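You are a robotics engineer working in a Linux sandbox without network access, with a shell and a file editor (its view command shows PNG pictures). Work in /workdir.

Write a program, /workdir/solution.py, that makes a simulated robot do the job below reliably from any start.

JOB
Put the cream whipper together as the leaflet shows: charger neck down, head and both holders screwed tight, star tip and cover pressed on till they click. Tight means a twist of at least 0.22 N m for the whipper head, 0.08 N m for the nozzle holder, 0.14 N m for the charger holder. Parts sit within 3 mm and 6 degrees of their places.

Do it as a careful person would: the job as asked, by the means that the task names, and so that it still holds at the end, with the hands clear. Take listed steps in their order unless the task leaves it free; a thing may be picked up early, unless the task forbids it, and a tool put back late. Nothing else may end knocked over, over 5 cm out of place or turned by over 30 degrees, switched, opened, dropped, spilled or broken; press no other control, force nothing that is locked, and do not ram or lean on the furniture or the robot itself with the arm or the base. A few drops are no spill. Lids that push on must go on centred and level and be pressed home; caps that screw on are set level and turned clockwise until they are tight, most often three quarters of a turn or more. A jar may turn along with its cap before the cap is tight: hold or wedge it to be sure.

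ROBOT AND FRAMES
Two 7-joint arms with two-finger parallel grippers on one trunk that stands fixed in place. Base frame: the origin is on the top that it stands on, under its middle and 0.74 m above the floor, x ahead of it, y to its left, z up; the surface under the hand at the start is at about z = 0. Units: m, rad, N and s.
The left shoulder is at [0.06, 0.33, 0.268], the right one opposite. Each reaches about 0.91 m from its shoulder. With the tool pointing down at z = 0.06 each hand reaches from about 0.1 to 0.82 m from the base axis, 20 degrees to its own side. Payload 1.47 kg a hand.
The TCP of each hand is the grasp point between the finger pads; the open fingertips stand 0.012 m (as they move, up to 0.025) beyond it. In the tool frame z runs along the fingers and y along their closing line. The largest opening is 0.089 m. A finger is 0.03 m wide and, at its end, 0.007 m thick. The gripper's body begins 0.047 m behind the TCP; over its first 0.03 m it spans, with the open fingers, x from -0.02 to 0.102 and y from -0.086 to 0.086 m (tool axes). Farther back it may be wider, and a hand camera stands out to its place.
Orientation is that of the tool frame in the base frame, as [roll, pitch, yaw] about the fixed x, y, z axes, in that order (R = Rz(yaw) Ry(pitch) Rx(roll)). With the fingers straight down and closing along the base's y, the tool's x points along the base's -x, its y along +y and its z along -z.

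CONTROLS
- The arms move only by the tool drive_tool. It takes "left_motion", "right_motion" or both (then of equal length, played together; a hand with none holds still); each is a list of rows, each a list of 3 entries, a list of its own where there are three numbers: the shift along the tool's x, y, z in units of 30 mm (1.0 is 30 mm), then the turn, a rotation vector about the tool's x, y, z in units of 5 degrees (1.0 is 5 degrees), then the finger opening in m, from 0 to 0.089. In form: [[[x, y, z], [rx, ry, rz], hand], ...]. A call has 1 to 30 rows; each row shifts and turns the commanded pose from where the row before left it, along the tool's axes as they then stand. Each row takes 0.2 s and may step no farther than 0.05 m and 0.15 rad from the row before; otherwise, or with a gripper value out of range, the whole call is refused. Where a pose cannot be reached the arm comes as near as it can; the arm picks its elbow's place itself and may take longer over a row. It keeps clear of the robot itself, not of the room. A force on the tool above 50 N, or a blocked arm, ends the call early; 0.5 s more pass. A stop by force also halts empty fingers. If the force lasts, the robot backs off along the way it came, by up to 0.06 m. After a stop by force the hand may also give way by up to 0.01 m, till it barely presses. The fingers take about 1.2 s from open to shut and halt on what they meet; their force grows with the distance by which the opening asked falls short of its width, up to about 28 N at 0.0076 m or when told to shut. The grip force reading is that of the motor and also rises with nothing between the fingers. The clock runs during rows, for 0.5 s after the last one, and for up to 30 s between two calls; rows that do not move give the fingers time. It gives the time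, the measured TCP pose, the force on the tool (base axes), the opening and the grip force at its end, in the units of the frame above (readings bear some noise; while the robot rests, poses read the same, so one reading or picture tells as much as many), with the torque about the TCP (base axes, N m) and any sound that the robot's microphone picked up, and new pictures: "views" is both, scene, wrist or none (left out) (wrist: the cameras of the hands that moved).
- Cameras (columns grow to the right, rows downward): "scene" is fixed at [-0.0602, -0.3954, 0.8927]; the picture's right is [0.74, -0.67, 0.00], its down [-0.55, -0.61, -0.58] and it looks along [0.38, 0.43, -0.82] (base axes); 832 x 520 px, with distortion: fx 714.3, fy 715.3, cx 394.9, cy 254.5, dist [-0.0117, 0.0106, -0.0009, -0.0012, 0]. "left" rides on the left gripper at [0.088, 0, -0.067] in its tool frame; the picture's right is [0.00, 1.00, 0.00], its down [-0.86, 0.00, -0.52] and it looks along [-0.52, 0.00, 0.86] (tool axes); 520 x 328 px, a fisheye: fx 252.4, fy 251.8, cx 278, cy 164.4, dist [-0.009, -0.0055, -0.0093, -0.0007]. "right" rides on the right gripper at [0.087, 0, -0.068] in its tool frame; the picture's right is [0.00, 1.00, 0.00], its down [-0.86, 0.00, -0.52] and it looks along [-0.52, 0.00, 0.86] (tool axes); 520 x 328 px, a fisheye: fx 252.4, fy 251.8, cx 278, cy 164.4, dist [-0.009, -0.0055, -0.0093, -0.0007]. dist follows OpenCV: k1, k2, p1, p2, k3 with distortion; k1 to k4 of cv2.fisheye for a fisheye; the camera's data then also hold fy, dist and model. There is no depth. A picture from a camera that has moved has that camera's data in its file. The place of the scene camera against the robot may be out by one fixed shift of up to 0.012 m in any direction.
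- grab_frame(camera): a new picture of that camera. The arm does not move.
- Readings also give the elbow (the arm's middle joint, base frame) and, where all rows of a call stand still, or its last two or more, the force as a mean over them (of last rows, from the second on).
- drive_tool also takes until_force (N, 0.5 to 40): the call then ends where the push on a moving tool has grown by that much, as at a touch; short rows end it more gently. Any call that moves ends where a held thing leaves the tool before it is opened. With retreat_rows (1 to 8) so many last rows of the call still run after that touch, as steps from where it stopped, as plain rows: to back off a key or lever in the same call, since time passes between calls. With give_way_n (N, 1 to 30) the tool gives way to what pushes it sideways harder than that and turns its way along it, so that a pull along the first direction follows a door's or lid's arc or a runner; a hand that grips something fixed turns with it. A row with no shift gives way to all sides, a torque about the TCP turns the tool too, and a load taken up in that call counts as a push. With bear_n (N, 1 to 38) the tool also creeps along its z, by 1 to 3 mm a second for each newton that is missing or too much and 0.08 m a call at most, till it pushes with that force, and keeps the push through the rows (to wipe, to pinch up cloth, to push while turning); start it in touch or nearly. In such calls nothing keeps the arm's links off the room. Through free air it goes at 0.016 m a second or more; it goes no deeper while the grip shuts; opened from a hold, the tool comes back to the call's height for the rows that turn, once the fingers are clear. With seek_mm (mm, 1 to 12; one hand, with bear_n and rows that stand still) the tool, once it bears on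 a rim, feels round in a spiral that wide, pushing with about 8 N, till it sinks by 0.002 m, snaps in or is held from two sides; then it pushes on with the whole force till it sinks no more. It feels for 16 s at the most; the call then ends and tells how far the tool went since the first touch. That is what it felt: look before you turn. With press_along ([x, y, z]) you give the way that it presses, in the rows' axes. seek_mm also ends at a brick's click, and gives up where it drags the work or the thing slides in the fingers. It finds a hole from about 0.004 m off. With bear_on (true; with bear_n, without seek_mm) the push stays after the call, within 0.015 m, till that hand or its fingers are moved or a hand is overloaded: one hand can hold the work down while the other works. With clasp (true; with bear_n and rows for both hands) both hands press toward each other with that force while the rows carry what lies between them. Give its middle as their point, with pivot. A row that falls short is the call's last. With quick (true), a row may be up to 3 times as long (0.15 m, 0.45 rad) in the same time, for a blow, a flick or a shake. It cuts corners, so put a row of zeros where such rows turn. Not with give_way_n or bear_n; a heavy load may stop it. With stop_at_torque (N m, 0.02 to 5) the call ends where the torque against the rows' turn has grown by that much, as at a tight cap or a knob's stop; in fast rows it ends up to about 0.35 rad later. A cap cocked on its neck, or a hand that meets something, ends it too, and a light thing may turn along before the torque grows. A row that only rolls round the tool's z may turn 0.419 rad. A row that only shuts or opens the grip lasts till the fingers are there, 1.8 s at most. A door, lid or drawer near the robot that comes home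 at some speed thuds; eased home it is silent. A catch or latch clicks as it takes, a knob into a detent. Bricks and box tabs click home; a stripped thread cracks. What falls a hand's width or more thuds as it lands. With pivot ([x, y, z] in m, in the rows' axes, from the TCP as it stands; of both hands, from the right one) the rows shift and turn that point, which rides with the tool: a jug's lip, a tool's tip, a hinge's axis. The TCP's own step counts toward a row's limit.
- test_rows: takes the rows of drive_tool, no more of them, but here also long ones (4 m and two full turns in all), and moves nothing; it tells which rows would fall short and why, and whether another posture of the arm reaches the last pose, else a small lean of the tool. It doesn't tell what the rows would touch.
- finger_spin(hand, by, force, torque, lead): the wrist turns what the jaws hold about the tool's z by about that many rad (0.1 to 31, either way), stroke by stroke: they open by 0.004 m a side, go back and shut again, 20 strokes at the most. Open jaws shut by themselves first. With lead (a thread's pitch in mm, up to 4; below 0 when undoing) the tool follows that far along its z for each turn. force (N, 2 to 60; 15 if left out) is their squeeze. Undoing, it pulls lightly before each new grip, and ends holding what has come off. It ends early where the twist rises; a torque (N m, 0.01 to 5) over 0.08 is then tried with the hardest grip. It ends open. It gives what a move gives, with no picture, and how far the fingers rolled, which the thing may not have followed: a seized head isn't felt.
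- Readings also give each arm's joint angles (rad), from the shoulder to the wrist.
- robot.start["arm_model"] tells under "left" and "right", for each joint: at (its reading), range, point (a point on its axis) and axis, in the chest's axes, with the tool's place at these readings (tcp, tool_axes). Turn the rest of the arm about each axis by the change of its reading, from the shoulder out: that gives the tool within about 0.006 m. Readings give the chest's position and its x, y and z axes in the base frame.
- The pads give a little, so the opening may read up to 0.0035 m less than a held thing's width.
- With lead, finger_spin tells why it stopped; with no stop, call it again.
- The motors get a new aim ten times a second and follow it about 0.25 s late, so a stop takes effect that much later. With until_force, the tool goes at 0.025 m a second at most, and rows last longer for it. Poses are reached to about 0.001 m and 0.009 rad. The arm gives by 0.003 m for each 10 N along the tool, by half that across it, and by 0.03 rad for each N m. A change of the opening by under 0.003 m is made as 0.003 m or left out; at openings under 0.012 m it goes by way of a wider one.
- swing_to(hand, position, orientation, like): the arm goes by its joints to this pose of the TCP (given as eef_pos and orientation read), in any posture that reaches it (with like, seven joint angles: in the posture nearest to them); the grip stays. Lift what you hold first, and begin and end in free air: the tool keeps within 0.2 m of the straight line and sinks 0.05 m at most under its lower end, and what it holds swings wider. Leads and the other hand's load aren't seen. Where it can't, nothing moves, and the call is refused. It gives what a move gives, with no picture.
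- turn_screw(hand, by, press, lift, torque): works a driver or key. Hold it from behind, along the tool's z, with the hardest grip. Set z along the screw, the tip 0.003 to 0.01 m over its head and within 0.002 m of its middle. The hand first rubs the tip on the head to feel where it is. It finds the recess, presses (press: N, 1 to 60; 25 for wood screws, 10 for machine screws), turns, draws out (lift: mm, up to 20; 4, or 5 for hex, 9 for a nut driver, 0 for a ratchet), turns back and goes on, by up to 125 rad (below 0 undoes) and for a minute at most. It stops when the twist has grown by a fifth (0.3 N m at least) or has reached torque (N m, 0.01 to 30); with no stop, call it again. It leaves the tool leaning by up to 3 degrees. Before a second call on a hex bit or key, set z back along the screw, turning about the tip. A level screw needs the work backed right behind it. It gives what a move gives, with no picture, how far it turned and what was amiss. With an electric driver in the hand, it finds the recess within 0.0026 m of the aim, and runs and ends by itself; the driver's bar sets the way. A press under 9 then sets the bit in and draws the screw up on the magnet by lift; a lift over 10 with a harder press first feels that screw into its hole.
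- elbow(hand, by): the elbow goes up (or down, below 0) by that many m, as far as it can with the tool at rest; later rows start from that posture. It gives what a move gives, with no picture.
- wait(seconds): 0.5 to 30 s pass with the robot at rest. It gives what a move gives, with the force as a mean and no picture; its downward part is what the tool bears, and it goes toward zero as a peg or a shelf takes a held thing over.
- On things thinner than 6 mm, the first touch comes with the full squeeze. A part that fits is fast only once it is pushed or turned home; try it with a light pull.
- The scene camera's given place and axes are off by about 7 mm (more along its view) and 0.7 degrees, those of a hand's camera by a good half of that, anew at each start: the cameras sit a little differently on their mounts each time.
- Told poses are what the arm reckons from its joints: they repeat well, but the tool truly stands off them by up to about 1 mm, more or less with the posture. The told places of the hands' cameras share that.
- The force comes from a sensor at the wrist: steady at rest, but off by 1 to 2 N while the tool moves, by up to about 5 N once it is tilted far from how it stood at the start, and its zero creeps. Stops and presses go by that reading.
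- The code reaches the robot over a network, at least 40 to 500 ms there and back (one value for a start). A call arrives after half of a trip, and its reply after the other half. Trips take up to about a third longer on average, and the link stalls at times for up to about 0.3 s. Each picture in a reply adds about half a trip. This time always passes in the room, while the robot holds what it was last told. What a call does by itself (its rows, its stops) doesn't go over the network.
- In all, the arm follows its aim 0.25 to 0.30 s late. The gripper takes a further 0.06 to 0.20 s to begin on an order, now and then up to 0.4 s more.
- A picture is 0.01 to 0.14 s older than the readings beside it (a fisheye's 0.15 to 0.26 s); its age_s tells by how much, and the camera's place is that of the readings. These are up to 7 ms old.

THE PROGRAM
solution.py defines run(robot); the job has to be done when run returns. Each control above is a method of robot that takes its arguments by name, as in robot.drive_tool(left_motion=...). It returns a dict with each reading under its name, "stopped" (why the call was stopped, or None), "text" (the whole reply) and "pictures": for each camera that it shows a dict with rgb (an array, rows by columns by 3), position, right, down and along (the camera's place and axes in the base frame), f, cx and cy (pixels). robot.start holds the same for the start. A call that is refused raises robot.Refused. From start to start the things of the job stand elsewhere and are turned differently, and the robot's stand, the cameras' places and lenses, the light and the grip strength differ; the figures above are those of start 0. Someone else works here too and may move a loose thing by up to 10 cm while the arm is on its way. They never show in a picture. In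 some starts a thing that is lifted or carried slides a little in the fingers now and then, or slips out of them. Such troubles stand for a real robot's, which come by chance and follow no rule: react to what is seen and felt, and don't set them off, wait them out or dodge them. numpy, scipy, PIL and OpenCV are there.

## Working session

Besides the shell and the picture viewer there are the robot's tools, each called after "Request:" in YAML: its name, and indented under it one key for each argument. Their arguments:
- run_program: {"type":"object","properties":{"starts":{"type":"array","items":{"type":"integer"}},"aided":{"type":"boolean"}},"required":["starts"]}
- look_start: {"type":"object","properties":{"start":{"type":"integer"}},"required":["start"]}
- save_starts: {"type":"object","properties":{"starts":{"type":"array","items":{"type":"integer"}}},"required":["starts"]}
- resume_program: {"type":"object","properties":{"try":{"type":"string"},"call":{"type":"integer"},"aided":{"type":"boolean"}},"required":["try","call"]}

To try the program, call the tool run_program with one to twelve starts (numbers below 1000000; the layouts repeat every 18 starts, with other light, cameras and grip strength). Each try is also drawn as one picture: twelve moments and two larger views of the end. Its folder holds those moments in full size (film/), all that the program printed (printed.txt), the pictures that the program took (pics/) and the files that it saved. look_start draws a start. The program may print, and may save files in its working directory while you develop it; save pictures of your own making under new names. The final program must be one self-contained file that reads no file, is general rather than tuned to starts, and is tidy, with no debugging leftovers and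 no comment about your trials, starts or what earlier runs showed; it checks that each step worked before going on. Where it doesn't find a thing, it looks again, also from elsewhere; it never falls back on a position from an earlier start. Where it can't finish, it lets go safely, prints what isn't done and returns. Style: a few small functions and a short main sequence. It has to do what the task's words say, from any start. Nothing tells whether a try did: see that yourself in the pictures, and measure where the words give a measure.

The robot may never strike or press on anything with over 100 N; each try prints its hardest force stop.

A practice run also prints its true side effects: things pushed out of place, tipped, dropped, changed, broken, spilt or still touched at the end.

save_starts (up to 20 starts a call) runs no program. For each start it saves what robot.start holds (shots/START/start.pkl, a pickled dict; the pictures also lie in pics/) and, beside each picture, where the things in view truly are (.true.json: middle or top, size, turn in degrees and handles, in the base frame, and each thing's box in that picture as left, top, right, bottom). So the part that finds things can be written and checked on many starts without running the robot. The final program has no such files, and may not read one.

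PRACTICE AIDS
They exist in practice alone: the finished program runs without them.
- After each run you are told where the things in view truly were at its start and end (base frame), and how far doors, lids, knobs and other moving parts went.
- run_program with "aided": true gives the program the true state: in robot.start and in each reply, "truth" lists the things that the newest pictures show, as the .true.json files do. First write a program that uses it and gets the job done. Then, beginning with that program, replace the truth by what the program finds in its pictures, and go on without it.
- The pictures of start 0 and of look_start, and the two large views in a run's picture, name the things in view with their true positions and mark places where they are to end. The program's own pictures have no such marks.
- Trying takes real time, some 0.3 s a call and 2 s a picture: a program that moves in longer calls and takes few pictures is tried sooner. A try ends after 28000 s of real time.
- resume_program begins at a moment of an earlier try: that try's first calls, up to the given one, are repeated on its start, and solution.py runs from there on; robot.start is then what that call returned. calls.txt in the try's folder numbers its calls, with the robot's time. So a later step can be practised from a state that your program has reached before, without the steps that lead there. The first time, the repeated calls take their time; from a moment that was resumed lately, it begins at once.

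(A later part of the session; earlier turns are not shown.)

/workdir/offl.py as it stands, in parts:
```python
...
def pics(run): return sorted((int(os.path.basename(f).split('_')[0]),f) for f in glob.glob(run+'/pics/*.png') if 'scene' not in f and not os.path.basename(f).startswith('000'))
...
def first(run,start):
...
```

View /workdir/runs/085_start3002/film.png

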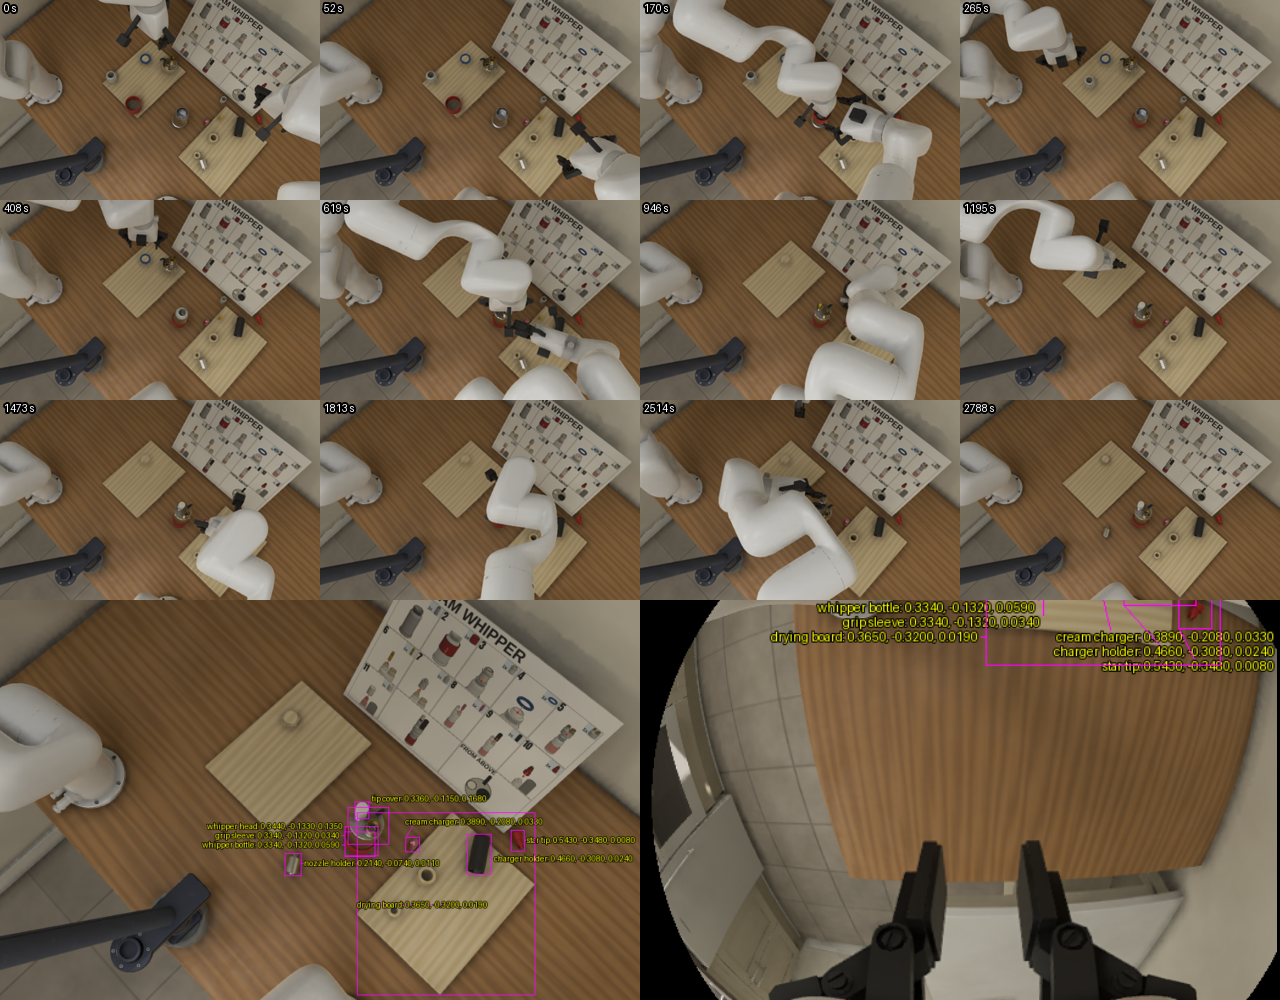

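View /workdir/runs/085_start3010/film.png

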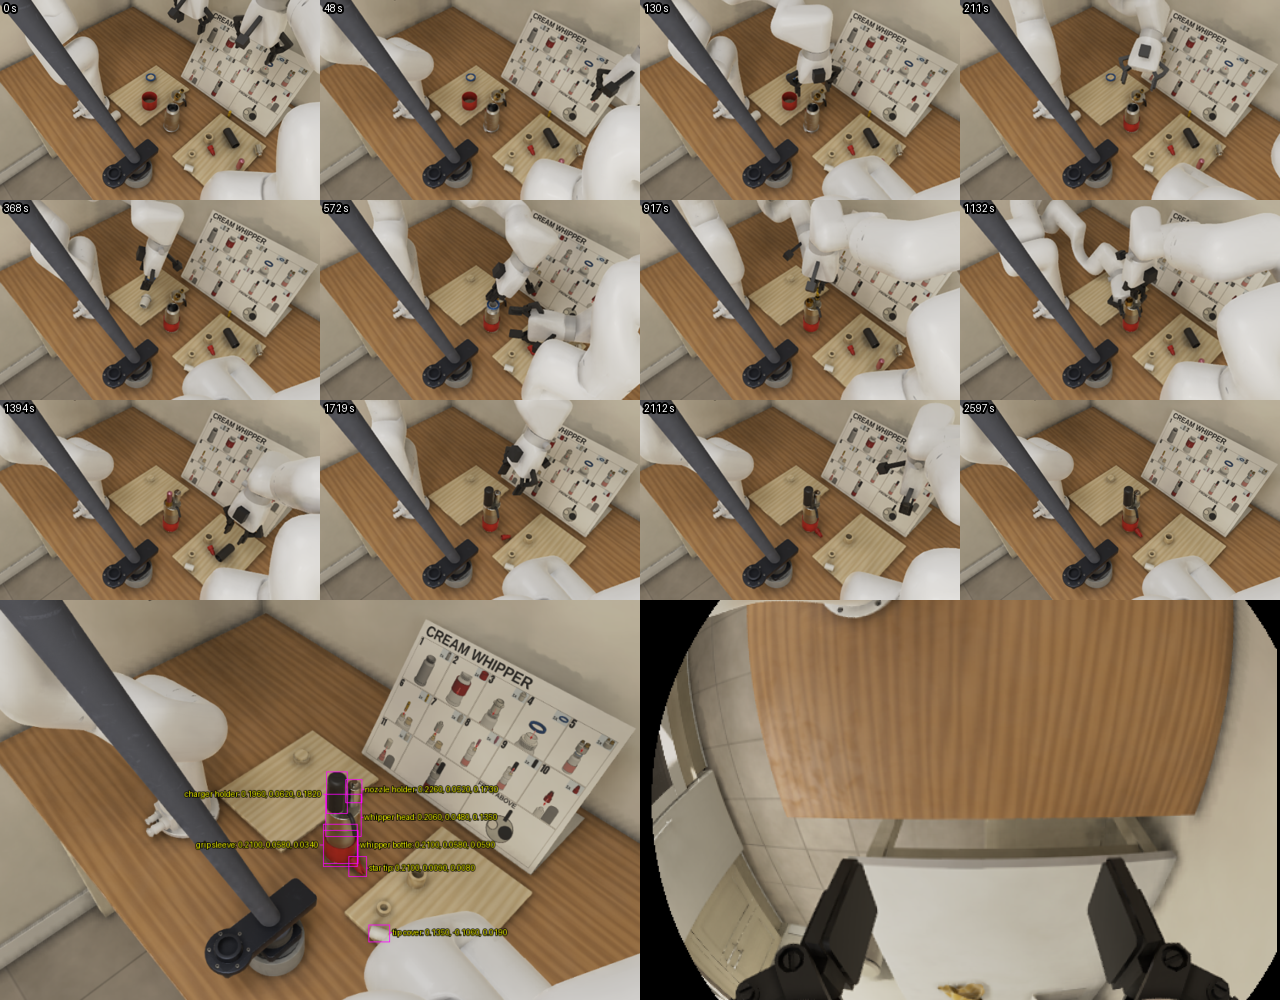

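View /workdir/v/ends.png

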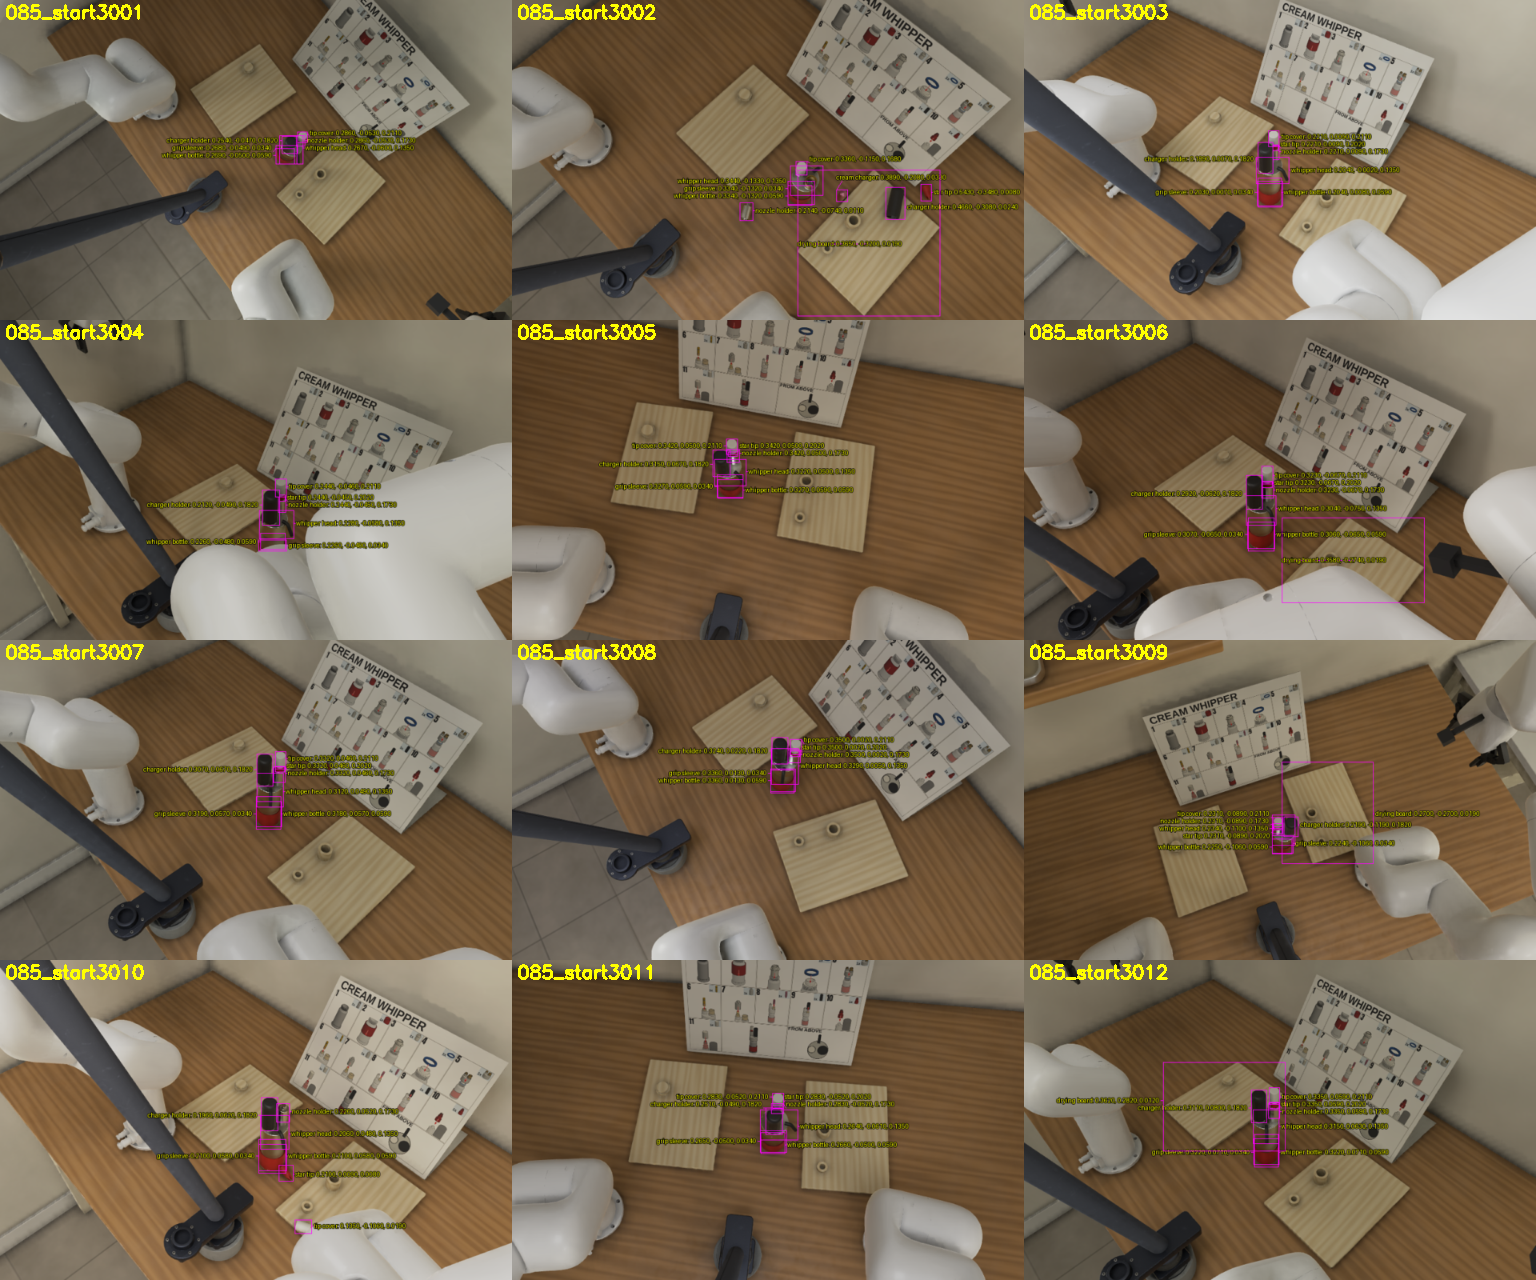

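```bash
cd /workdir; ls -l --time-style=+%H:%M runs/085_*/film.png | awk '{print $6,$7}'; cat src/cc_search.py; cat offl.py
```

```text
00:00 runs/085_start3001/film.png
00:00 runs/085_start3002/film.png
00:00 runs/085_start3003/film.png
00:00 runs/085_start3004/film.png
00:00 runs/085_start3005/film.png
00:00 runs/085_start3006/film.png
00:00 runs/085_start3007/film.png
00:00 runs/085_start3008/film.png
00:00 runs/085_start3009/film.png
00:00 runs/085_start3010/film.png
00:00 runs/085_start3011/film.png
00:00 runs/085_start3012/film.png


# ---------------------------------------------------------------- finding things

SPINS = frame(axes=turn(rad(np.arange(0, 360, 15))[:, None] * Z))
CELL = 4 * MM
FLOOR = grid(np.arange(0.02, 0.62, CELL), np.arange(-0.52, 0.58, CELL), [0])[:, :, 0]
LAYERS = np.arange(2.5, 60, 5) * MM

# Mean and leeway of redness, blueness and lightness, against the wood of the boards.
RED, BLUE = ((0.9, 0.03, -1), (0.3, 0.12, 1)), ((-0.4, 0.6, -0.6), (0.18, 0.2, 1))
BRASS, PINK = ((0.1, -0.65, -0.6), (0.1, 0.22, 1)), ((0.38, 0.22, -0.4), (0.13, 0.14, 1))
BLACK, WHITE = ((-0.06, 0.17, -1.1), (0.07, 0.1, 0.3)), ((-0.07, 0.17, 0), (0.05, 0.07, 0.4))
STEEL = ((-0.07, 0.17, -0.4), (0.05, 0.07, 1))
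COLOURS = {"sleeve": RED, "gasket": BLUE, "charger": PINK, "star tip": RED, "charger holder": BLACK, "bottle": STEEL,
           "piston": BRASS, "head": BRASS, "measuring tube": WHITE, "cover": WHITE, "nozzle holder": STEEL, "whipper": RED}
# Polished walls mirror the wood, so the bottle is sought by its mouth and the head by its ports.
MARKS = {"bottle": Thing("mouth", [rod((0, 0, 108), (0, 0, 118), 21)]), "head": Thing("ports", HEAD.solids[1:3]),
         "whipper": Thing("sleeve", [rod((0, 0, 12), (0, 0, 57), 29.5)]),
         "cover": Thing("bulk", [rod((0, 0, 0), (0, 0, 29), 10.2)]), "nozzle holder": Thing("bulk", [rod((0, 0, 0), (0, 0, 32), 11.2)])}


def find_pale(paleness, inner, outer):
    """Where on the floor's map a pale rectangle stands out best against a larger one around it; both are (x, y) corners in mm."""
    cells, best = grid(*[np.arange(-60, 61) * CELL] * 2, [0])[:, :, 0], (-np.inf, HERE)
    for axes in turn(rad(np.arange(-21, 22, 1.5))[:, None] * Z):
        inside, around = [Box((*low, -1), (*high, 1)).gap(cells @ axes) < 0 for low, high in (inner, outer)]
        around &= ~inside
        inside &= ndimage.binary_dilation(around, iterations=4)
        score = cv2.filter2D(paleness, -1, inside / inside.sum() - around / around.sum())
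        best = max(best, (score.max(), frame(FLOOR.reshape(-1, 3)[score.argmax()], axes)), key=lambda pair: pair[0])
    return best[1]


def find_furniture(views):
    """The two boards and the leaflet. Their edges also set the cameras right, and the boards' wood gives their tint."""
    floor = FLOOR + 7 * MM * Z
    maps = np.array([np.where(view.shows(floor), view.sample(view.hues, view.pixel(floor)) @ [-1, 1, 0], np.nan) for view in views])
    cameras = {view.camera: [other.camera is view.camera for other in views] for view in views}
    for own in cameras.values():
        maps[own] -= np.nanpercentile(maps[own], 25)
    paleness = np.ma.median(np.ma.masked_invalid(maps), 0).filled(0)
    leaflet = LEAFLET.at(find_pale(np.minimum(paleness, 0.5) * (paleness > 0.36), ((0, -210), (16, 210)), ((-16, -226), (16, 226))))
    paleness, poses = np.minimum(paleness, 0.28) * (place(inv(leaflet.pose), FLOOR)[..., 0] < 0), []
    for _ in range(2):
        poses.append(find_pale(paleness, ((-135, -100), (135, 100)), ((-151, -116), (151, 116))))
        paleness = paleness * (RIGHT_BOARD.at(poses[-1]).gap(FLOOR) > 0.01)
    right, left = sorted(poses, key=lambda pose: pose[1, 3])
    loose = {LEFT_BOARD.at(left): LEVEL, RIGHT_BOARD.at(right): LEVEL, leaflet: FREE}
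    if min(fit(views, loose, reaches=(14, 8, 4, 3, 2), mounts=1)) < 0.3:
        raise Trouble("the boards and the leaflet were not made out")
    wood = np.vstack([place(board.pose, grid(np.arange(-120, 121, 8), np.arange(-88, 89, 8), [9]).reshape(-1, 3) * MM)
                      for board in list(loose)[:2]])
    for camera, own in cameras.items():
        camera.tint = np.median(np.vstack([view.sample(view.hues, view.pixel(wood[view.shows(wood)]))
                                           for view in itertools.compress(views, own)]), 0)
    return list(loose)


class Scene:
    """What a search can count on: the boards, the leaflet, and the other things whose places are known."""

    def __init__(self, furniture, others):
        self.boards, self.leaflet, self.others = furniture[:2], furniture[2], list(others)
        ahead, aside, _ = place(inv(self.leaflet.pose), FLOOR).transpose(2, 0, 1)
        self.bare = np.float32(((ahead < 0) | (np.abs(aside) > 0.215) & (ahead < 0.19)) & (TRUNK.gap(FLOOR) > 0.01))

    def ground(self, points):
        """The height of the table, board or peg under the points."""
        over = [np.any([board.gap(points * [1, 1, 0] + up * Z, MM) < 0 for board in self.boards], 0) for up in (5 * MM, 15 * MM)]
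        return 9 * MM * over[0] + 10 * MM * over[1]


def settled(part, scene):
    """The part as it would stand or lie at rest, with its middle where it is."""
    if part.pose[2, 3] > 0.08:
        return part
    level = np.sign(part.axis[2]) * Z if abs(part.axis[2]) > 0.7 else unit(part.axis * [1, 1, 0])
    part = part.at(twisted(part.pose, np.r_[0, 0, 0, np.cross(part.axis, level)], part.centre))
    slopes = grid(*[np.tan(rad(np.arange(-24, 24.1, 1.5)))] * 2, [0]).reshape(-1, 3)
    for _ in range(2):
        points, middle = place(part.pose, part.surface[::len(part.surface) // 500 + 1]), place(part.pose, part.middle[None] * Z)[0]
        lifts = (scene.ground(points) - points[:, 2] - slopes @ (points - middle).T).max(1)
        best = (lifts + 0.5 * MM * norm(slopes, axis=1)).argmin()
        part = part.at(twisted(part.pose, np.r_[lifts[best] * Z, np.cross(slopes[best], Z)], middle))
    return part


def lies(part):
    """The ways a part can rest on the table with its middle over the origin: standing, on its head, or lying."""
    yaws = rad(np.arange(0, 360, 15))
    ways = [(0, yaw) for yaw in yaws[:1 if len(part.solids) == 1 else None]]
    if part.name not in ("bottle", "whipper"):
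        ways += [(np.pi / 2, yaw) for yaw in yaws] + [(np.pi, 0)] * (part.name not in ("sleeve", "gasket"))
    things = [part.at(frame(axes=turn(yaw * Z) @ turn(tilt * Y))) for tilt, yaw in ways]
    return [thing.at(shifted(thing.pose, -np.r_[thing.centre[:2], place(thing.pose, thing.surface)[:, 2].min()])) for thing in things]


def votes(views, colour, heights, scene):
    """For each height over the floor's map, the share of the pictures that show the colour there, with bare wood behind."""
    cells = FLOOR[:, :, None] + heights[..., None] * Z
    total, count = np.zeros((2, *heights.shape), np.float32)
    for view in views:
        near = view.shows(cells.mean(2), 0) & (norm(FLOOR - view.eye, axis=2) < 0.55)
        pixels, rays = view.pixel(cells[near]), cells[near] - view.eye
        behind = view.eye - rays * view.eye[2] / np.minimum(rays[..., 2:], -MM)
        counts = (view.sample((view.clear > 2) * view.uncovered([scene.leaflet, *scene.others]), pixels)
                  * view.sample(scene.bare, (behind - FLOOR[0, 0])[..., 1::-1] / CELL))
        total[near] += counts * view.sample(view.likeness(colour), pixels)
        count[near] += counts
    return total / (count + 2)


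def guesses(views, part, scene):
    """For each of the places that show most of the part's colour, the likeliest poses there."""
    mark, layers = MARKS.get(part.name, part), LAYERS + 0.08 * (part.name == "bottle")
    share = votes(views, COLOURS[part.name], np.minimum(scene.ground(FLOOR), 9 * MM)[..., None] + layers, scene) ** 1.5
    cells, scores, ways = grid(*[np.arange(-16, 17) * CELL] * 2, layers), [], lies(part)
    for way in ways:
        gaps = mark.at(way.pose).gap(cells)
        inside, around = gaps < 1.5 * MM, (5 * MM < gaps) & (gaps < 12 * MM)
        kernel = np.float32(inside / inside.sum() - around / around.sum())
        scores.append(sum(cv2.filter2D(share[..., k], -1, kernel[..., k]) for k in range(len(layers)) if kernel[..., k].any()))
    scores = np.array(scores) * scene.bare
    least, rising = 0.3 * scores.max(), np.array([way.axis[2] for way in ways])
    lying, standing = np.abs(rising) < 0.5, rising > 0.5
    while scores.max() > least:
        near = norm(FLOOR - FLOOR.reshape(-1, 3)[scores.max(0).argmax()], axis=2) < 0.6 * mark.size
        best, spots = scores[:, near].max(1), FLOOR[near][scores[:, near].argmax(1)]
        ranks = np.argsort(-best)
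        yield [part.at(shifted(ways[k].pose, spots[k])) for k in dict.fromkeys([*ranks[:2], *ranks[lying[ranks]][:4], *ranks[standing[ranks]][:1]])]
        scores[:, ndimage.binary_dilation(near, iterations=4)] = 0


def nearest_views(views, thing, count=6):
    views = [view for view in views if view.shows(thing.centre, 8)]
    return sorted(views, key=lambda view: norm(view.eye - thing.centre))[:count]


def hollowness(views, part, end):
    """How much the part's lower (0) or upper (1) end looks like an opening.

    An opening is dark and uneven. A closed end is even, and takes on the warm colour of the wood that lights it.
    """
    solid, marks = part.solids[0][0], []
    disc = place(part.pose, np.vstack([solid.ring(share * solid.radius, end * solid.height, MM) for share in (0.2, 0.45, 0.65)]))
    for view in views:
        if unit(view.eye - disc.mean(0)) @ part.axis * (2 * end - 1) > 0.15 and view.shows(disc).all():
            hues = view.sample(view.hues, view.pixel(disc)) - view.sample(view.hues, view.pixel(part.centre))
            marks.append(hues.mean(0) @ [-2, 2, -0.5] + 2 * hues[:, 2].std())
    return np.mean(marks or 0.25)


def refined(views, part, scene):
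    """How well the part matches the pictures once it is fitted to their edges, at rest if that goes with them, and the part so."""
    part = settled(part, scene)
    views, things = nearest_views(views, part), scene.boards + scene.others
    if not views:
        return 0, part
    free = fit(views, {part: FREE * [1, 1, 0.3, 0.4, 0.4, 1]}, things, reaches=(5, 3))[0] - 0.06, part
    part = settled(part, scene)
    resting = fit(views, {part: FREE * [0.3, 0.3, 0.05, 0.1, 0.1, 0.5]}, things, reaches=(2,))[0], part
    score, part = best_of([free, resting])
    if part.name in ("cover", "charger holder"):
        score += 0.2 * np.clip(hollowness(views, part, 0) - hollowness(views, part, 1), -0.3, 0.3)
    return score + 0.05 * (part.name == "piston") * part.axis[2], part


def best_of(results):
    return max(results, key=lambda result: result[0], default=(0, None))


def turned_round(part):
    """Poses that are easily taken for the part's: end for end, or with the head's ports elsewhere."""
    if part.name == "whipper":
        return [part.at(part.pose @ spin) for spin in SPINS[1:]]
    middle, half = part.middle[2] * Z, turn(np.pi * (Y if len(part.solids) == 1 else Z))
    shifts = {"bottle": [], "sleeve": [], "gasket": [], "nozzle holder": [-8], "charger": [0, -8]}.get(part.name, [0])
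    return [part.at(part.pose @ frame(middle + along * MM * Z, half) @ frame(-middle)) for along in shifts]


def leaning(views, ring, scene):
    """The best match of a ring that rests on its edge and leans on something, and the ring in that pose."""
    def fitted(part):
        return fit(views, {part: FREE}, scene.boards + scene.others, reaches=(8, 5, 3, 2))[0] - 0.1, part

    views, flat = nearest_views(views, ring), settled(ring.at(frame(ring.centre * [1, 1, 0])), scene).pose
    return best_of([fitted(ring.at(twisted(flat, np.r_[0 * Z, tilt * np.cross(Z, side)], flat[:3, 3] + 0.021 * side)))
                    for side in heading(rad(np.arange(0, 360, 45))) for tilt in (0.55, 1.05) if views])


def best_fit(views, poses, scene):
    """The best match, and the part in that pose, starting from the poses, from beside them and from the best one turned round."""
    best = best_of([refined(views, part, scene) for part in poses])
    for part in (poses[0], best[1]):
        if best[0] < 0.55:
            best = best_of([best, *[refined(views, part.at(shifted(part.pose, 6 * MM * side)), scene) for side in (X, Y, -X, -Y)]])
    if best[1].name == "gasket" and best[0] < 0.48:
        return best_of([best, leaning(views, best[1], scene)])
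    return best_of([best, *[refined(views, part, scene) for part in turned_round(best[1])]])


def search(views, part, scene):
    """The best match of the part anywhere in the pictures, and the part in that pose."""
    best = 0, None
    for poses in itertools.islice(guesses(views, part, scene), 4):
        if best[0] < 0.48:
            best = best_of([best, best_fit(views, poses, scene)])
    return best
import os
for k in('OMP_NUM_THREADS','OPENBLAS_NUM_THREADS','MKL_NUM_THREADS'): os.environ[k]='1'
import pickle,sys,warnings,glob,json
warnings.simplefilter('ignore')
sys.path.insert(0,'/workdir')
import whip as W
from whip import *
np.set_printoptions(precision=1,suppress=True,linewidth=200)
def view_of(f,cell,opening=89):
    j=json.load(open(f[:-4]+'.json'));j={k:np.array(v) if isinstance(v,list) else v for k,v in j.items()}
    j['rgb']=cv2.imread(f)[...,::-1].copy();arm=cell.arms['right' in os.path.basename(f)]
    tool=told_pose(j)@inv(arm.camera.told)
    return View(j,arm.camera,gripper(opening).at(tool),gripper(89).at(arm.other.home))
def pics(run): return sorted((int(os.path.basename(f).split('_')[0]),f) for f in glob.glob(run+'/pics/*.png') if 'scene' not in f and not os.path.basename(f).startswith('000'))
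class R:
    def __init__(s,start): s.start=pickle.load(open(f'shots/{start}/start.pkl','rb'))
def first(run,start):
    f=f'{run}/first.pkl'
    if os.path.exists(f): return pickle.load(open(f,'rb'))
    cell=Cell(R(start));views=[view_of(f,cell) for n,f in pics(run)[:16]]
    cell.furniture=find_furniture(views)
    for name in [n for n in COLOURS if n in PARTS]:
        s,p=search(views,cell.model(name),cell.scene(name));note(cell,name,s,p,SEEN-0.05);print(name,round(s,2),p.centre*1e3,p.axis)
    cell.robot=None;cell.state={k:v for k,v in cell.state.items() if k!='pictures'}
    pickle.dump(cell,open(f'{run}/first.pkl','wb'));return cell
def V(run,cell,*ns): P=dict(pics(run));return [view_of(P[n],cell) for n in ns]
```

```bash
cd /workdir; cat src/c_vision.py
```

```text
# ---------------------------------------------------------------- pictures

def told_pose(picture):
    axes = np.array([picture[key] for key in ("right", "down", "along")]).T
    return frame(picture["position"], Rotation.from_matrix(axes).as_matrix())


class Camera:
    """A hand camera: its place on the tool as told, and by how much that turns out to be off."""

    def __init__(self, picture, tool):
        self.told, self.error, self.tint = inv(tool) @ told_pose(picture), HERE, np.zeros(3)

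    @property
    def mount(self):
        return self.told @ self.error


class View:
    """One picture of a hand camera."""

    def __init__(self, picture, camera, hand, other_hand, offset=0):
        self.lens, self.camera, self.hand, self.other_hand = picture, camera, hand, other_hand
        self.told, self.offset = told_pose(picture), np.zeros(3) + offset
        rgb = cv2.GaussianBlur(picture["rgb"].astype(np.float32), (0, 0), 0.7)
        tone = rgb @ np.float32([[0.5, 1.4, 0.6], [0.5, -1.4, 0.6], [0.3, 0, -1.2]])
        level = cv2.GaussianBlur(rgb.mean(2), (0, 0), 5)[..., None] + 20
        self.slopes = [cv2.Sobel(tone, -1, 1 - k, k, scale=1 / 8) / level for k in (0, 1)]
        self.hues = np.log(rgb + 6) @ np.float32([[1, 0, 1 / 3], [-1, -1, 1 / 3], [0, 1, 1 / 3]])

    @property
    def pose(self):
        return shifted(self.told @ self.camera.error, self.offset)

    @property
    def eye(self):
        return self.pose[:3, 3]

    def pixel(self, points):
        """Where the points show; far outside the picture if they are out of the lens's circle."""
        pose, lens = self.pose, self.lens
        local = (points - pose[:3, 3]) @ pose[:3, :3]
        aside = np.hypot(local[..., 0], local[..., 1])
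        angle = np.arctan2(aside, local[..., 2])
        scale = angle * np.polyval([*lens["dist"][::-1], 1], angle ** 2) / np.maximum(aside, 1e-9)
        pixels = local[..., :2] * scale[..., None] * [lens["f"], lens["fy"]] + [lens["cx"], lens["cy"]]
        return np.where(angle[..., None] < 1.03, pixels, -99)

    def clear(self):
        """The pixels that the camera's own hand does not cover."""
        mask = np.zeros(self.hues.shape[:2], np.uint8)
        for box, at in self.hand.solids[:8]:
            pixels = self.pixel(place(self.hand.pose @ at, box.surface))
            pixels = pixels[pixels[:, 0] > -99]
            if len(pixels) > 2:
                cv2.fillConvexPoly(mask, cv2.convexHull(pixels.round().astype(np.int32)), 1)
        mask[0] = mask[-16:] = mask[:, [0, -1]] = 1
        return cv2.distanceTransform(1 - mask, cv2.DIST_L2, 3)

    @staticmethod
    def sample(image, pixels):
        flat = pixels.reshape(-1, 2).astype(np.float32)
        rows = np.resize(flat, (len(flat) // 1024 + 1, 1024, 2))
        values = cv2.remap(image, rows, None, cv2.INTER_LINEAR).reshape(-1, *image.shape[2:])
        return values[:len(flat)].reshape(pixels.shape[:-1] + image.shape[2:])

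    def shows(self, points, margin=3):
        return self.sample(self.clear, self.pixel(points)) > margin

    def likeness(self, colour):
        """For each pixel, from 0 to 1, how well it goes with the colour."""
        mean, leeway = np.float32(colour)
        return np.exp(-0.5 * (((self.hues - np.float32(self.camera.tint) - mean) / leeway) ** 2).sum(2))

    def uncovered(self, things):
        """1 for the pixels that show none of the things, and 0 for the others."""
        mask = np.ones(self.hues.shape[:2], np.float32)
        for solid, at in [(solid, thing.pose @ at) for thing in things for solid, at in thing.solids]:
            pixels = self.pixel(place(at, solid.surface))
            pixels = pixels[pixels[:, 0] > -99]
            if len(pixels) > 2:
                cv2.fillConvexPoly(mask, cv2.convexHull(pixels.round().astype(np.int32)), 0)
        return mask

    def hidden(self, points, things):
        """Which of the points lie behind one of the things, or behind the other hand."""
        towards, hidden = unit(self.eye - points), np.zeros(len(points), bool)
        for thing in (*things, self.other_hand):
            along = ((thing.centre - points) * towards).sum(1)
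            near = (norm(points + along[:, None] * towards - thing.centre, axis=1) < thing.size) & ~hidden
            if near.any():
                steps = np.linspace(0, 1, 40) ** 1.6
                first = np.maximum(along[near] - thing.size, 0.7 * MM)
                last = np.clip(along[near] + thing.size, 0.7 * MM, norm(self.eye - points[near], axis=1) - 0.02)
                path = (first[:, None] + (last - first)[:, None] * steps)[..., None] * towards[near, None]
                hidden[near] = thing.gap(points[near, None] + path, 0).min(1) < -0.15 * MM
        return hidden


class Edges:
    """The edges that a view shows across a thing's expected contour, up to `reach` pixels from it."""

    def __init__(self, view, thing, others, reach, margin=3):
        self.view, self.thing = view, thing
        points, tangents = thing.contour(view.eye)
        keep = view.shows(points, margin)
        keep[keep] = ~view.hidden(points[keep], [thing, *others])
        self.points, tangents = points[keep], tangents[keep]
        self.pixels = view.pixel(self.points)
        rate = (view.pixel(self.points[:, None] + 1e-5 * np.eye(3)) - self.pixels[:, None]) / 1e-5
        along = unit(np.einsum("nk,nkp->np", tangents, rate))
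        self.across = along @ [[0, 1], [-1, 0]]
        self.rate = np.einsum("nkp,np->nk", rate, self.across)
        steps = np.arange(-reach - 1, reach + 1.1, 0.5)
        spots = (self.pixels[:, None, None] + steps[:, None, None] * self.across[:, None, None]
                 + np.array([[-1.2], [0], [1.2]]) * along[:, None, None])
        slope = np.stack([view.sample(image, spots).mean(2) for image in view.slopes], -1)
        strength = norm(np.einsum("nscp,np->nsc", slope, self.across), axis=-1)
        aslant = norm(np.einsum("nscp,np->nsc", slope, along), axis=-1)
        before, here, after = strength[:, :-2], strength[:, 1:-1], strength[:, 2:]
        peak = (here > before) & (here >= after)
        self.offsets = steps[1:-1] + peak * 0.25 * (after - before) / np.maximum(2 * here - before - after, 1e-9)
        clean = np.maximum(here - 1.5 * aslant[:, 1:-1], 0) ** 2
        self.weights = peak * clean / (clean + 0.035 ** 2)

    def nearest(self, expected, width):
        """For each point, where its edge lies and how far that can be trusted."""
        share = self.weights * np.exp(-0.5 * ((self.offsets - expected[:, None]) / width) ** 2)
        total = share.sum(1)
        return (share * self.offsets).sum(1) / np.maximum(total, 1e-9), total / (total + 0.3)

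    def match(self):
        return (self.weights * np.exp(-0.5 * (self.offsets / 0.8) ** 2)).max(1, initial=0)


FREE = np.array([0.01, 0.01, 0.01, 0.3, 0.3, 0.3])
LEVEL = np.array([0.01, 0.01, 0, 0, 0, 0.3])
NUDGE = np.array([0.003, 0.003, 0, 0, 0, 0.045])


def fit(views, loose, others=(), reaches=(6, 3, 2), mounts=0, drift=0, axes=np.eye(3)):
    """Move the things in `loose` (thing: how far it may shift and turn in `axes`) till their contours lie on the pictures' edges.

    With `mounts` the cameras may also move on their tools, and with `drift` each picture's place may shift by that much.
    Returns how well each thing matches, from 0 to 1.
    """
    things, cameras = list(loose), list(dict.fromkeys(view.camera for view in views))
    slack = np.concatenate([*loose.values(), np.tile(mounts * np.array([4 * MM] * 3 + [0.01] * 3), len(cameras)),
                            np.outer(np.zeros(len(views)) + drift, [1, 1, 1, 0, 0, 0]).ravel()])
    moved = np.zeros(len(slack))
    for reach in reaches:
        found = [Edges(view, thing, [other for other in (*things, *others) if other is not thing], reach, reach + 1)
                 for thing in things for view in views]
        blocks = []
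        for edges in found:
            block = np.zeros((len(edges.points), len(slack) // 6, 6))
            pose, rate = edges.view.pose, edges.rate
            block[:, things.index(edges.thing)] = np.c_[rate @ axes, np.cross(edges.points - edges.thing.centre, rate) @ axes]
            block[:, len(things) + cameras.index(edges.view.camera)] = -np.c_[
                rate @ pose[:3, :3], np.cross(edges.points - pose[:3, 3], rate) @ pose[:3, :3]]
            block[:, len(things) + len(cameras) + views.index(edges.view), :3] = -rate
            blocks.append(block.reshape(-1, len(slack))[:, slack > 0] * slack[slack > 0])
        rates, step = np.vstack(blocks), np.zeros((slack > 0).sum())
        for width in np.geomspace(reach * 0.6, max(0.6, reach * 0.2), 8):
            seen, trust = map(np.concatenate, zip(*[e.nearest(b @ step, width) for e, b in zip(found, blocks)]))
            weighed = rates.T * trust / (3 * width ** 2)
            step = np.linalg.solve(weighed @ rates + np.eye(len(step)), weighed @ seen - moved[slack > 0])
        change = np.zeros(len(slack))
        change[slack > 0] = step
        moved += change
        twists = iter((change * slack).reshape(-1, 6))
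        for thing, twist in zip(things, twists):
            thing.pose = twisted(thing.pose, np.r_[axes @ twist[:3], axes @ twist[3:]], thing.centre)
        for camera, twist in zip(cameras, twists):
            camera.error = camera.error @ frame(twist[:3], turn(twist[3:]))
        for view, twist in zip(views, twists):
            view.offset = view.offset + twist[:3]
    return [match(views, thing, [other for other in (*things, *others) if other is not thing]) for thing in things]


def matches(views, thing, others):
    return np.concatenate([Edges(view, thing, others, 2).match() for view in views])


def match(views, thing, others=()):
    values = matches(views, thing, others)
    return values.sum() / (len(values) + 10)
```

Request:
save_starts:
  starts: [3001,3002,3003,3004,3005,3006,3007,3008,3009,3010,3011,3012]

```text
shots/3001: start.pkl, pics/000_scene.true.json, pics/000_right.true.json, pics/000_left.true.json
shots/3002: start.pkl, pics/000_scene.true.json, pics/000_right.true.json, pics/000_left.true.json
shots/3003: start.pkl, pics/000_scene.true.json, pics/000_right.true.json, pics/000_left.true.json
shots/3004: start.pkl, pics/000_scene.true.json, pics/000_right.true.json, pics/000_left.true.json
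shots/3005: start.pkl, pics/000_scene.true.json, pics/000_right.true.json, pics/000_left.true.json
shots/3006: start.pkl, pics/000_scene.true.json, pics/000_right.true.json, pics/000_left.true.json
shots/3007: start.pkl, pics/000_scene.true.json, pics/000_right.true.json, pics/000_left.true.json
shots/3008: start.pkl, pics/000_scene.true.json, pics/000_right.true.json, pics/000_left.true.json
shots/3009: start.pkl, pics/000_scene.true.json, pics/000_right.true.json, pics/000_left.true.json
shots/3010: start.pkl, pics/000_scene.true.json, pics/000_right.true.json, pics/000_left.true.json
shots/3011: start.pkl, pics/000_scene.true.json, pics/000_right.true.json, pics/000_left.true.json
shots/3012: start.pkl, pics/000_scene.true.json, pics/000_right.true.json, pics/000_left.true.json
```

```bash
cd /workdir; ls runs/085_start3002/pics | head -12 | tr '\n' ' '; ls shots | tr '\n' ' '; echo; cat sheet.py; python - <<'E'
import sys;sys.path.insert(0,'/workdir')
from offl import *
P=pics('runs/085_start3002');print(len(P),[n for n,f in P][:40])
E
grep grab_frame runs/085_start3002/calls.txt | head -20 | tr '\n' ';'
```

```text
000_left.json 000_left.png 000_right.json 000_right.png 000_scene.json 000_scene.png 006_left.json 006_left.png 009_left.json 009_left.png 013_left.json 013_left.png 0 1 10 1001 1002 1003 1004 1005 1006 1007 1008 1009 1010 11 12 13 14 15 16 17 2 3 3001 3002 3003 3004 3005 3006 3007 3008 3009 3010 3011 3012 4 5 6 7 8 9 
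import sys, cv2, numpy as np, glob
d, out, cols = sys.argv[1], sys.argv[2], int(sys.argv[3])
ims=[]
for n in sys.argv[4:]:
    f=glob.glob(f'{d}/pics/{int(n):03d}_*.png')[0]
    im=cv2.resize(cv2.imread(f),(520,328)); cv2.putText(im,f.split('/')[-1],(5,18),0,0.6,(0,255,255),2); ims.append(im)
while len(ims)%cols: ims.append(np.zeros_like(ims[0]))
cv2.imwrite(out,np.vstack([np.hstack(ims[i:i+cols]) for i in range(0,len(ims),cols)]))
353 [6, 9, 13, 16, 20, 23, 27, 30, 39, 43, 46, 50, 54, 57, 61, 64, 68, 72, 75, 83, 86, 90, 97, 113, 115, 118, 120, 126, 128, 138, 141, 146, 156, 166, 170, 174, 180, 183, 188, 191]
5 6.5 s grab_frame;8 9.3 s grab_frame;11 13.1 s grab_frame;14 15.9 s grab_frame;17 20.0 s grab_frame;20 23.6 s grab_frame;23 27.1 s grab_frame;26 29.8 s grab_frame;33 42.7 s grab_frame;36 45.4 s grab_frame;39 50.0 s grab_frame;42 53.0 s grab_frame;45 57.1 s grab_frame;48 60.6 s grab_frame;51 64.1 s grab_frame;54 66.8 s grab_frame;57 99.6 s grab_frame;60 103.8 s grab_frame;63 108.0 s grab_frame;69 116.8 s grab_frame;
```

```bash
cd /workdir; python - <<'E'
import sys;sys.path.insert(0,'/workdir')
from offl import *
run='runs/085_start3002'
c=first(run,3002)
P=pics(run)
import re
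G=[l.split() for l in open(run+'/calls.txt') if 'grab_frame' in l]
print([(n,g[0],g[1],f[-6]) for (n,f),g in zip(P,G) if 780<float(g[1])<1200])
E
```

```text
sleeve 0.62 [248.8  29.7  32.9] [ 0. -0.  1.]
gasket 0.6 [419.2 137.6  21.1] [0.1 0.  1. ]
charger 0.62 [ 389.  -208.6   32.7] [-0.  0.  1.]
star tip 0.4 [ 544.7 -348.4    8.1] [-0.5 -0.9 -0.2]
charger holder 0.79 [ 466.1 -308.2   24.7] [0.9 0.5 0. ]
bottle 0.59 [ 331.9 -130.8   60.3] [ 0. -0.  1.]
piston 0.63 [ 439.8 -234.8   27.7] [-0. -0.  1.]
head 0.38 [463.4  55.   37.6] [ 0. -0.  1.]
measuring tube 0.48 [267.8 171.2  35. ] [0. 0. 1.]
cover 0.5 [ 271.6 -301.6   20.3] [-0.5 -0.9  0. ]
nozzle holder 0.55 [ 505.6 -197.5   17.8] [ 0. -0. -1.]
[(554, '506', '780.5', 'h'), (557, '509', '784.6', 'h'), (562, '514', '792.4', 'h'), (577, '528', '813.6', 'h'), (579, '530', '814.9', 'f'), (582, '533', '818.4', 'h'), (584, '535', '819.6', 'f'), (587, '538', '823.1', 'h'), (589, '540', '824.4', 'f'), (592, '543', '827.8', 'h'), (594, '545', '829.1', 'f'), (599, '550', '838.9', 'h'), (601, '552', '840.2', 'f'), (611, '561', '854.5', 'h'), (615, '565', '861.0', 'h'), (618, '568', '864.8', 'h'), (627, '577', '888.4', 'f'), (648, '597', '923.1', 'h'), (653, '602', '931.5', 'h'), (656, '605', '935.3', 'h'), (661, '610', '942.8', 'h'), (677, '625', '966.6', 'h'), (679, '627', '967.9', 'f'), (682, '630', '971.5', 'h'), (684, '632', '972.8', 'f'), (687, '635', '976.6', 'h'), (689, '637', '977.9', 'f'), (692, '640', '981.3', 'h'), (694, '642', '982.5', 'f'), (697, '645', '986.2', 'h'), (699, '647', '987.5', 'f'), (702, '650', '991.4', 'h'), (704, '652', '992.6', 'f'), (708, '655', '996.3', 'h'), (710, '657', '997.6', 'f'), (751, '698', '1045.0', 'h'), (753, '700', '1046.4', 'f'), (765, '711', '1068.9', 'h'), (768, '714', '1073.2', 'h'),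 (772, '718', '1079.4', 'h'), (776, '722', '1092.4', 'h'), (779, '725', '1096.0', 'h'), (783, '729', '1102.3', 'h'), (790, '735', '1139.8', 'h'), (797, '742', '1151.8', 'h'), (800, '745', '1155.3', 'h'), (805, '750', '1162.6', 'h'), (811, '756', '1176.5', 'f'), (814, '759', '1179.8', 'f'), (817, '762', '1183.2', 'f'), (820, '765', '1186.0', 'f'), (823, '768', '1190.3', 'f'), (828, '772', '1195.8', 'f'), (831, '775', '1198.5', 'f')]
```

Request:
save_starts:
  starts: [2001,2002,2003,2004,2005,2006,2007,2008,2009,2010,2011,2012,2013,2014,2015,2016,2017,2018,2019,2020]

```text
shots/2001: start.pkl, pics/000_scene.true.json, pics/000_right.true.json, pics/000_left.true.json
shots/2002: start.pkl, pics/000_scene.true.json, pics/000_right.true.json, pics/000_left.true.json
shots/2003: start.pkl, pics/000_scene.true.json, pics/000_right.true.json, pics/000_left.true.json
shots/2004: start.pkl, pics/000_scene.true.json, pics/000_right.true.json, pics/000_left.true.json
shots/2005: start.pkl, pics/000_scene.true.json, pics/000_right.true.json, pics/000_left.true.json
shots/2006: start.pkl, pics/000_scene.true.json, pics/000_right.true.json, pics/000_left.true.json
shots/2007: start.pkl, pics/000_scene.true.json, pics/000_right.true.json, pics/000_left.true.json
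shots/2008: start.pkl, pics/000_scene.true.json, pics/000_right.true.json, pics/000_left.true.json
shots/2009: start.pkl, pics/000_scene.true.json, pics/000_right.true.json, pics/000_left.true.json
shots/2010: start.pkl, pics/000_scene.true.json, pics/000_right.true.json, pics/000_left.true.json
shots/2011: start.pkl, pics/000_scene.true.json, pics/000_right.true.json, pics/000_left.true.json
shots/2012: start.pkl, pics/000_scene.true.json, pics/000_right.true.json, pics/000_left.true.json
shots/2013: start.pkl, pics/000_scene.true.json, pics/000_right.true.json, pics/000_left.true.json
shots/2014: start.pkl, pics/000_scene.true.json, pics/000_right.true.json, pics/000_left.true.json
shots/2015: start.pkl, pics/000_scene.true.json, pics/000_right.true.json, pics/000_left.true.json
shots/2016: start.pkl, pics/000_scene.true.json, pics/000_right.true.json, pics/000_left.true.json
shots/2017: start.pkl, pics/000_scene.true.json, pics/000_right.true.json, pics/000_left.true.json
shots/2018: start.pkl, pics/000_scene.true.json, pics/000_right.true.json, pics/000_left.true.json
shots/2019: start.pkl, pics/000_scene.true.json, pics/000_right.true.json, pics/000_left.true.json
shots/2020: start.pkl, pics/000_scene.true.json, pics/000_right.true.json, pics/000_left.true.json
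```

```bash
cd /workdir; ls -d runs/052_* runs/068_* runs/083_* | tr '\n' ' '; echo; head -c 900 shots/3002/pics/000_scene.true.json; echo; for n in "nozzle holder" cover; do echo $n; grep -h "picked $n" runs/083_*/log.txt runs/068_*/log.txt | awk '{print $NF}' | sort | uniq -c | tr '\n' ' '; echo; done; python sheet.py runs/085_start3002 v/a.png 3 611 615 618 648 653 656
```

```text
runs/052_start1001 runs/052_start1002 runs/052_start1003 runs/052_start1004 runs/052_start1005 runs/052_start1006 runs/052_start1007 runs/052_start1008 runs/052_start1009 runs/052_start1010 runs/068_start1004 runs/068_start1005 runs/068_start1006 runs/068_start1008 runs/068_start2001 runs/068_start2002 runs/068_start2003 runs/068_start2004 runs/068_start2005 runs/068_start2006 runs/068_start2007 runs/068_start2008 runs/083_start2009 runs/083_start2010 runs/083_start2011 runs/083_start2012 runs/083_start2013 runs/083_start2014 runs/083_start2015 runs/083_start2016 runs/083_start2017 runs/083_start2018 runs/083_start2019 runs/083_start2020 
{"time_s": 0.0, "things": [{"name": "whipper bottle", "centre": [0.332, -0.131, 0.059], "size": [0.058, 0.058, 0.118], "yaw": -103.0, "tilt": 0, "foot_top_z": [0.0, 0.118], "box": [446, 278, 491, 334]}, {"name": "grip sleeve", "centre": [0.249, 0.029, 0.032], "size": [0.059, 0.059, 0.045], "yaw": -155.0, "tilt": 0, "foot_top_z": [0.009, 0.054], "box": [325, 249, 369, 297]}, {"name": "measuring tube", "centre": [0.268, 0.17, 0.034], "size": [0.042, 0.042, 0.049], "yaw": -143.0, "tilt": 0, "foot_top_z": [0.009, 0.058], "box": [275, 185, 304, 216]}, {"name": "gasket", "centre": [0.418, 0.136, 0.022], "size": [0.043, 0.043, 0.005], "yaw": 89.0, "tilt": 0, "foot_top_z": [0.019, 0.024], "box": [364, 139, 391, 166]}, {"name": "valve piston", "centre": [0.44, -0.235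, 0.028], "size": [0.01, 0.01, 0.038], "yaw": 125.0, "tilt": 0, "foot_top_z": [0.009, 0.047], "box": [566, 300, 578, 313]}, {"name":
nozzle holder
      1 o22.1       2 o22.4       3 o22.6       5 o22.7       6 o22.8       6 o22.9 
cover
      1 o19.5       1 o19.6       4 o19.8       1 o19.9       8 o20.0       7 o20.3       3 o20.4       2 o20.5       1 o29.2       1 o29.3 
```

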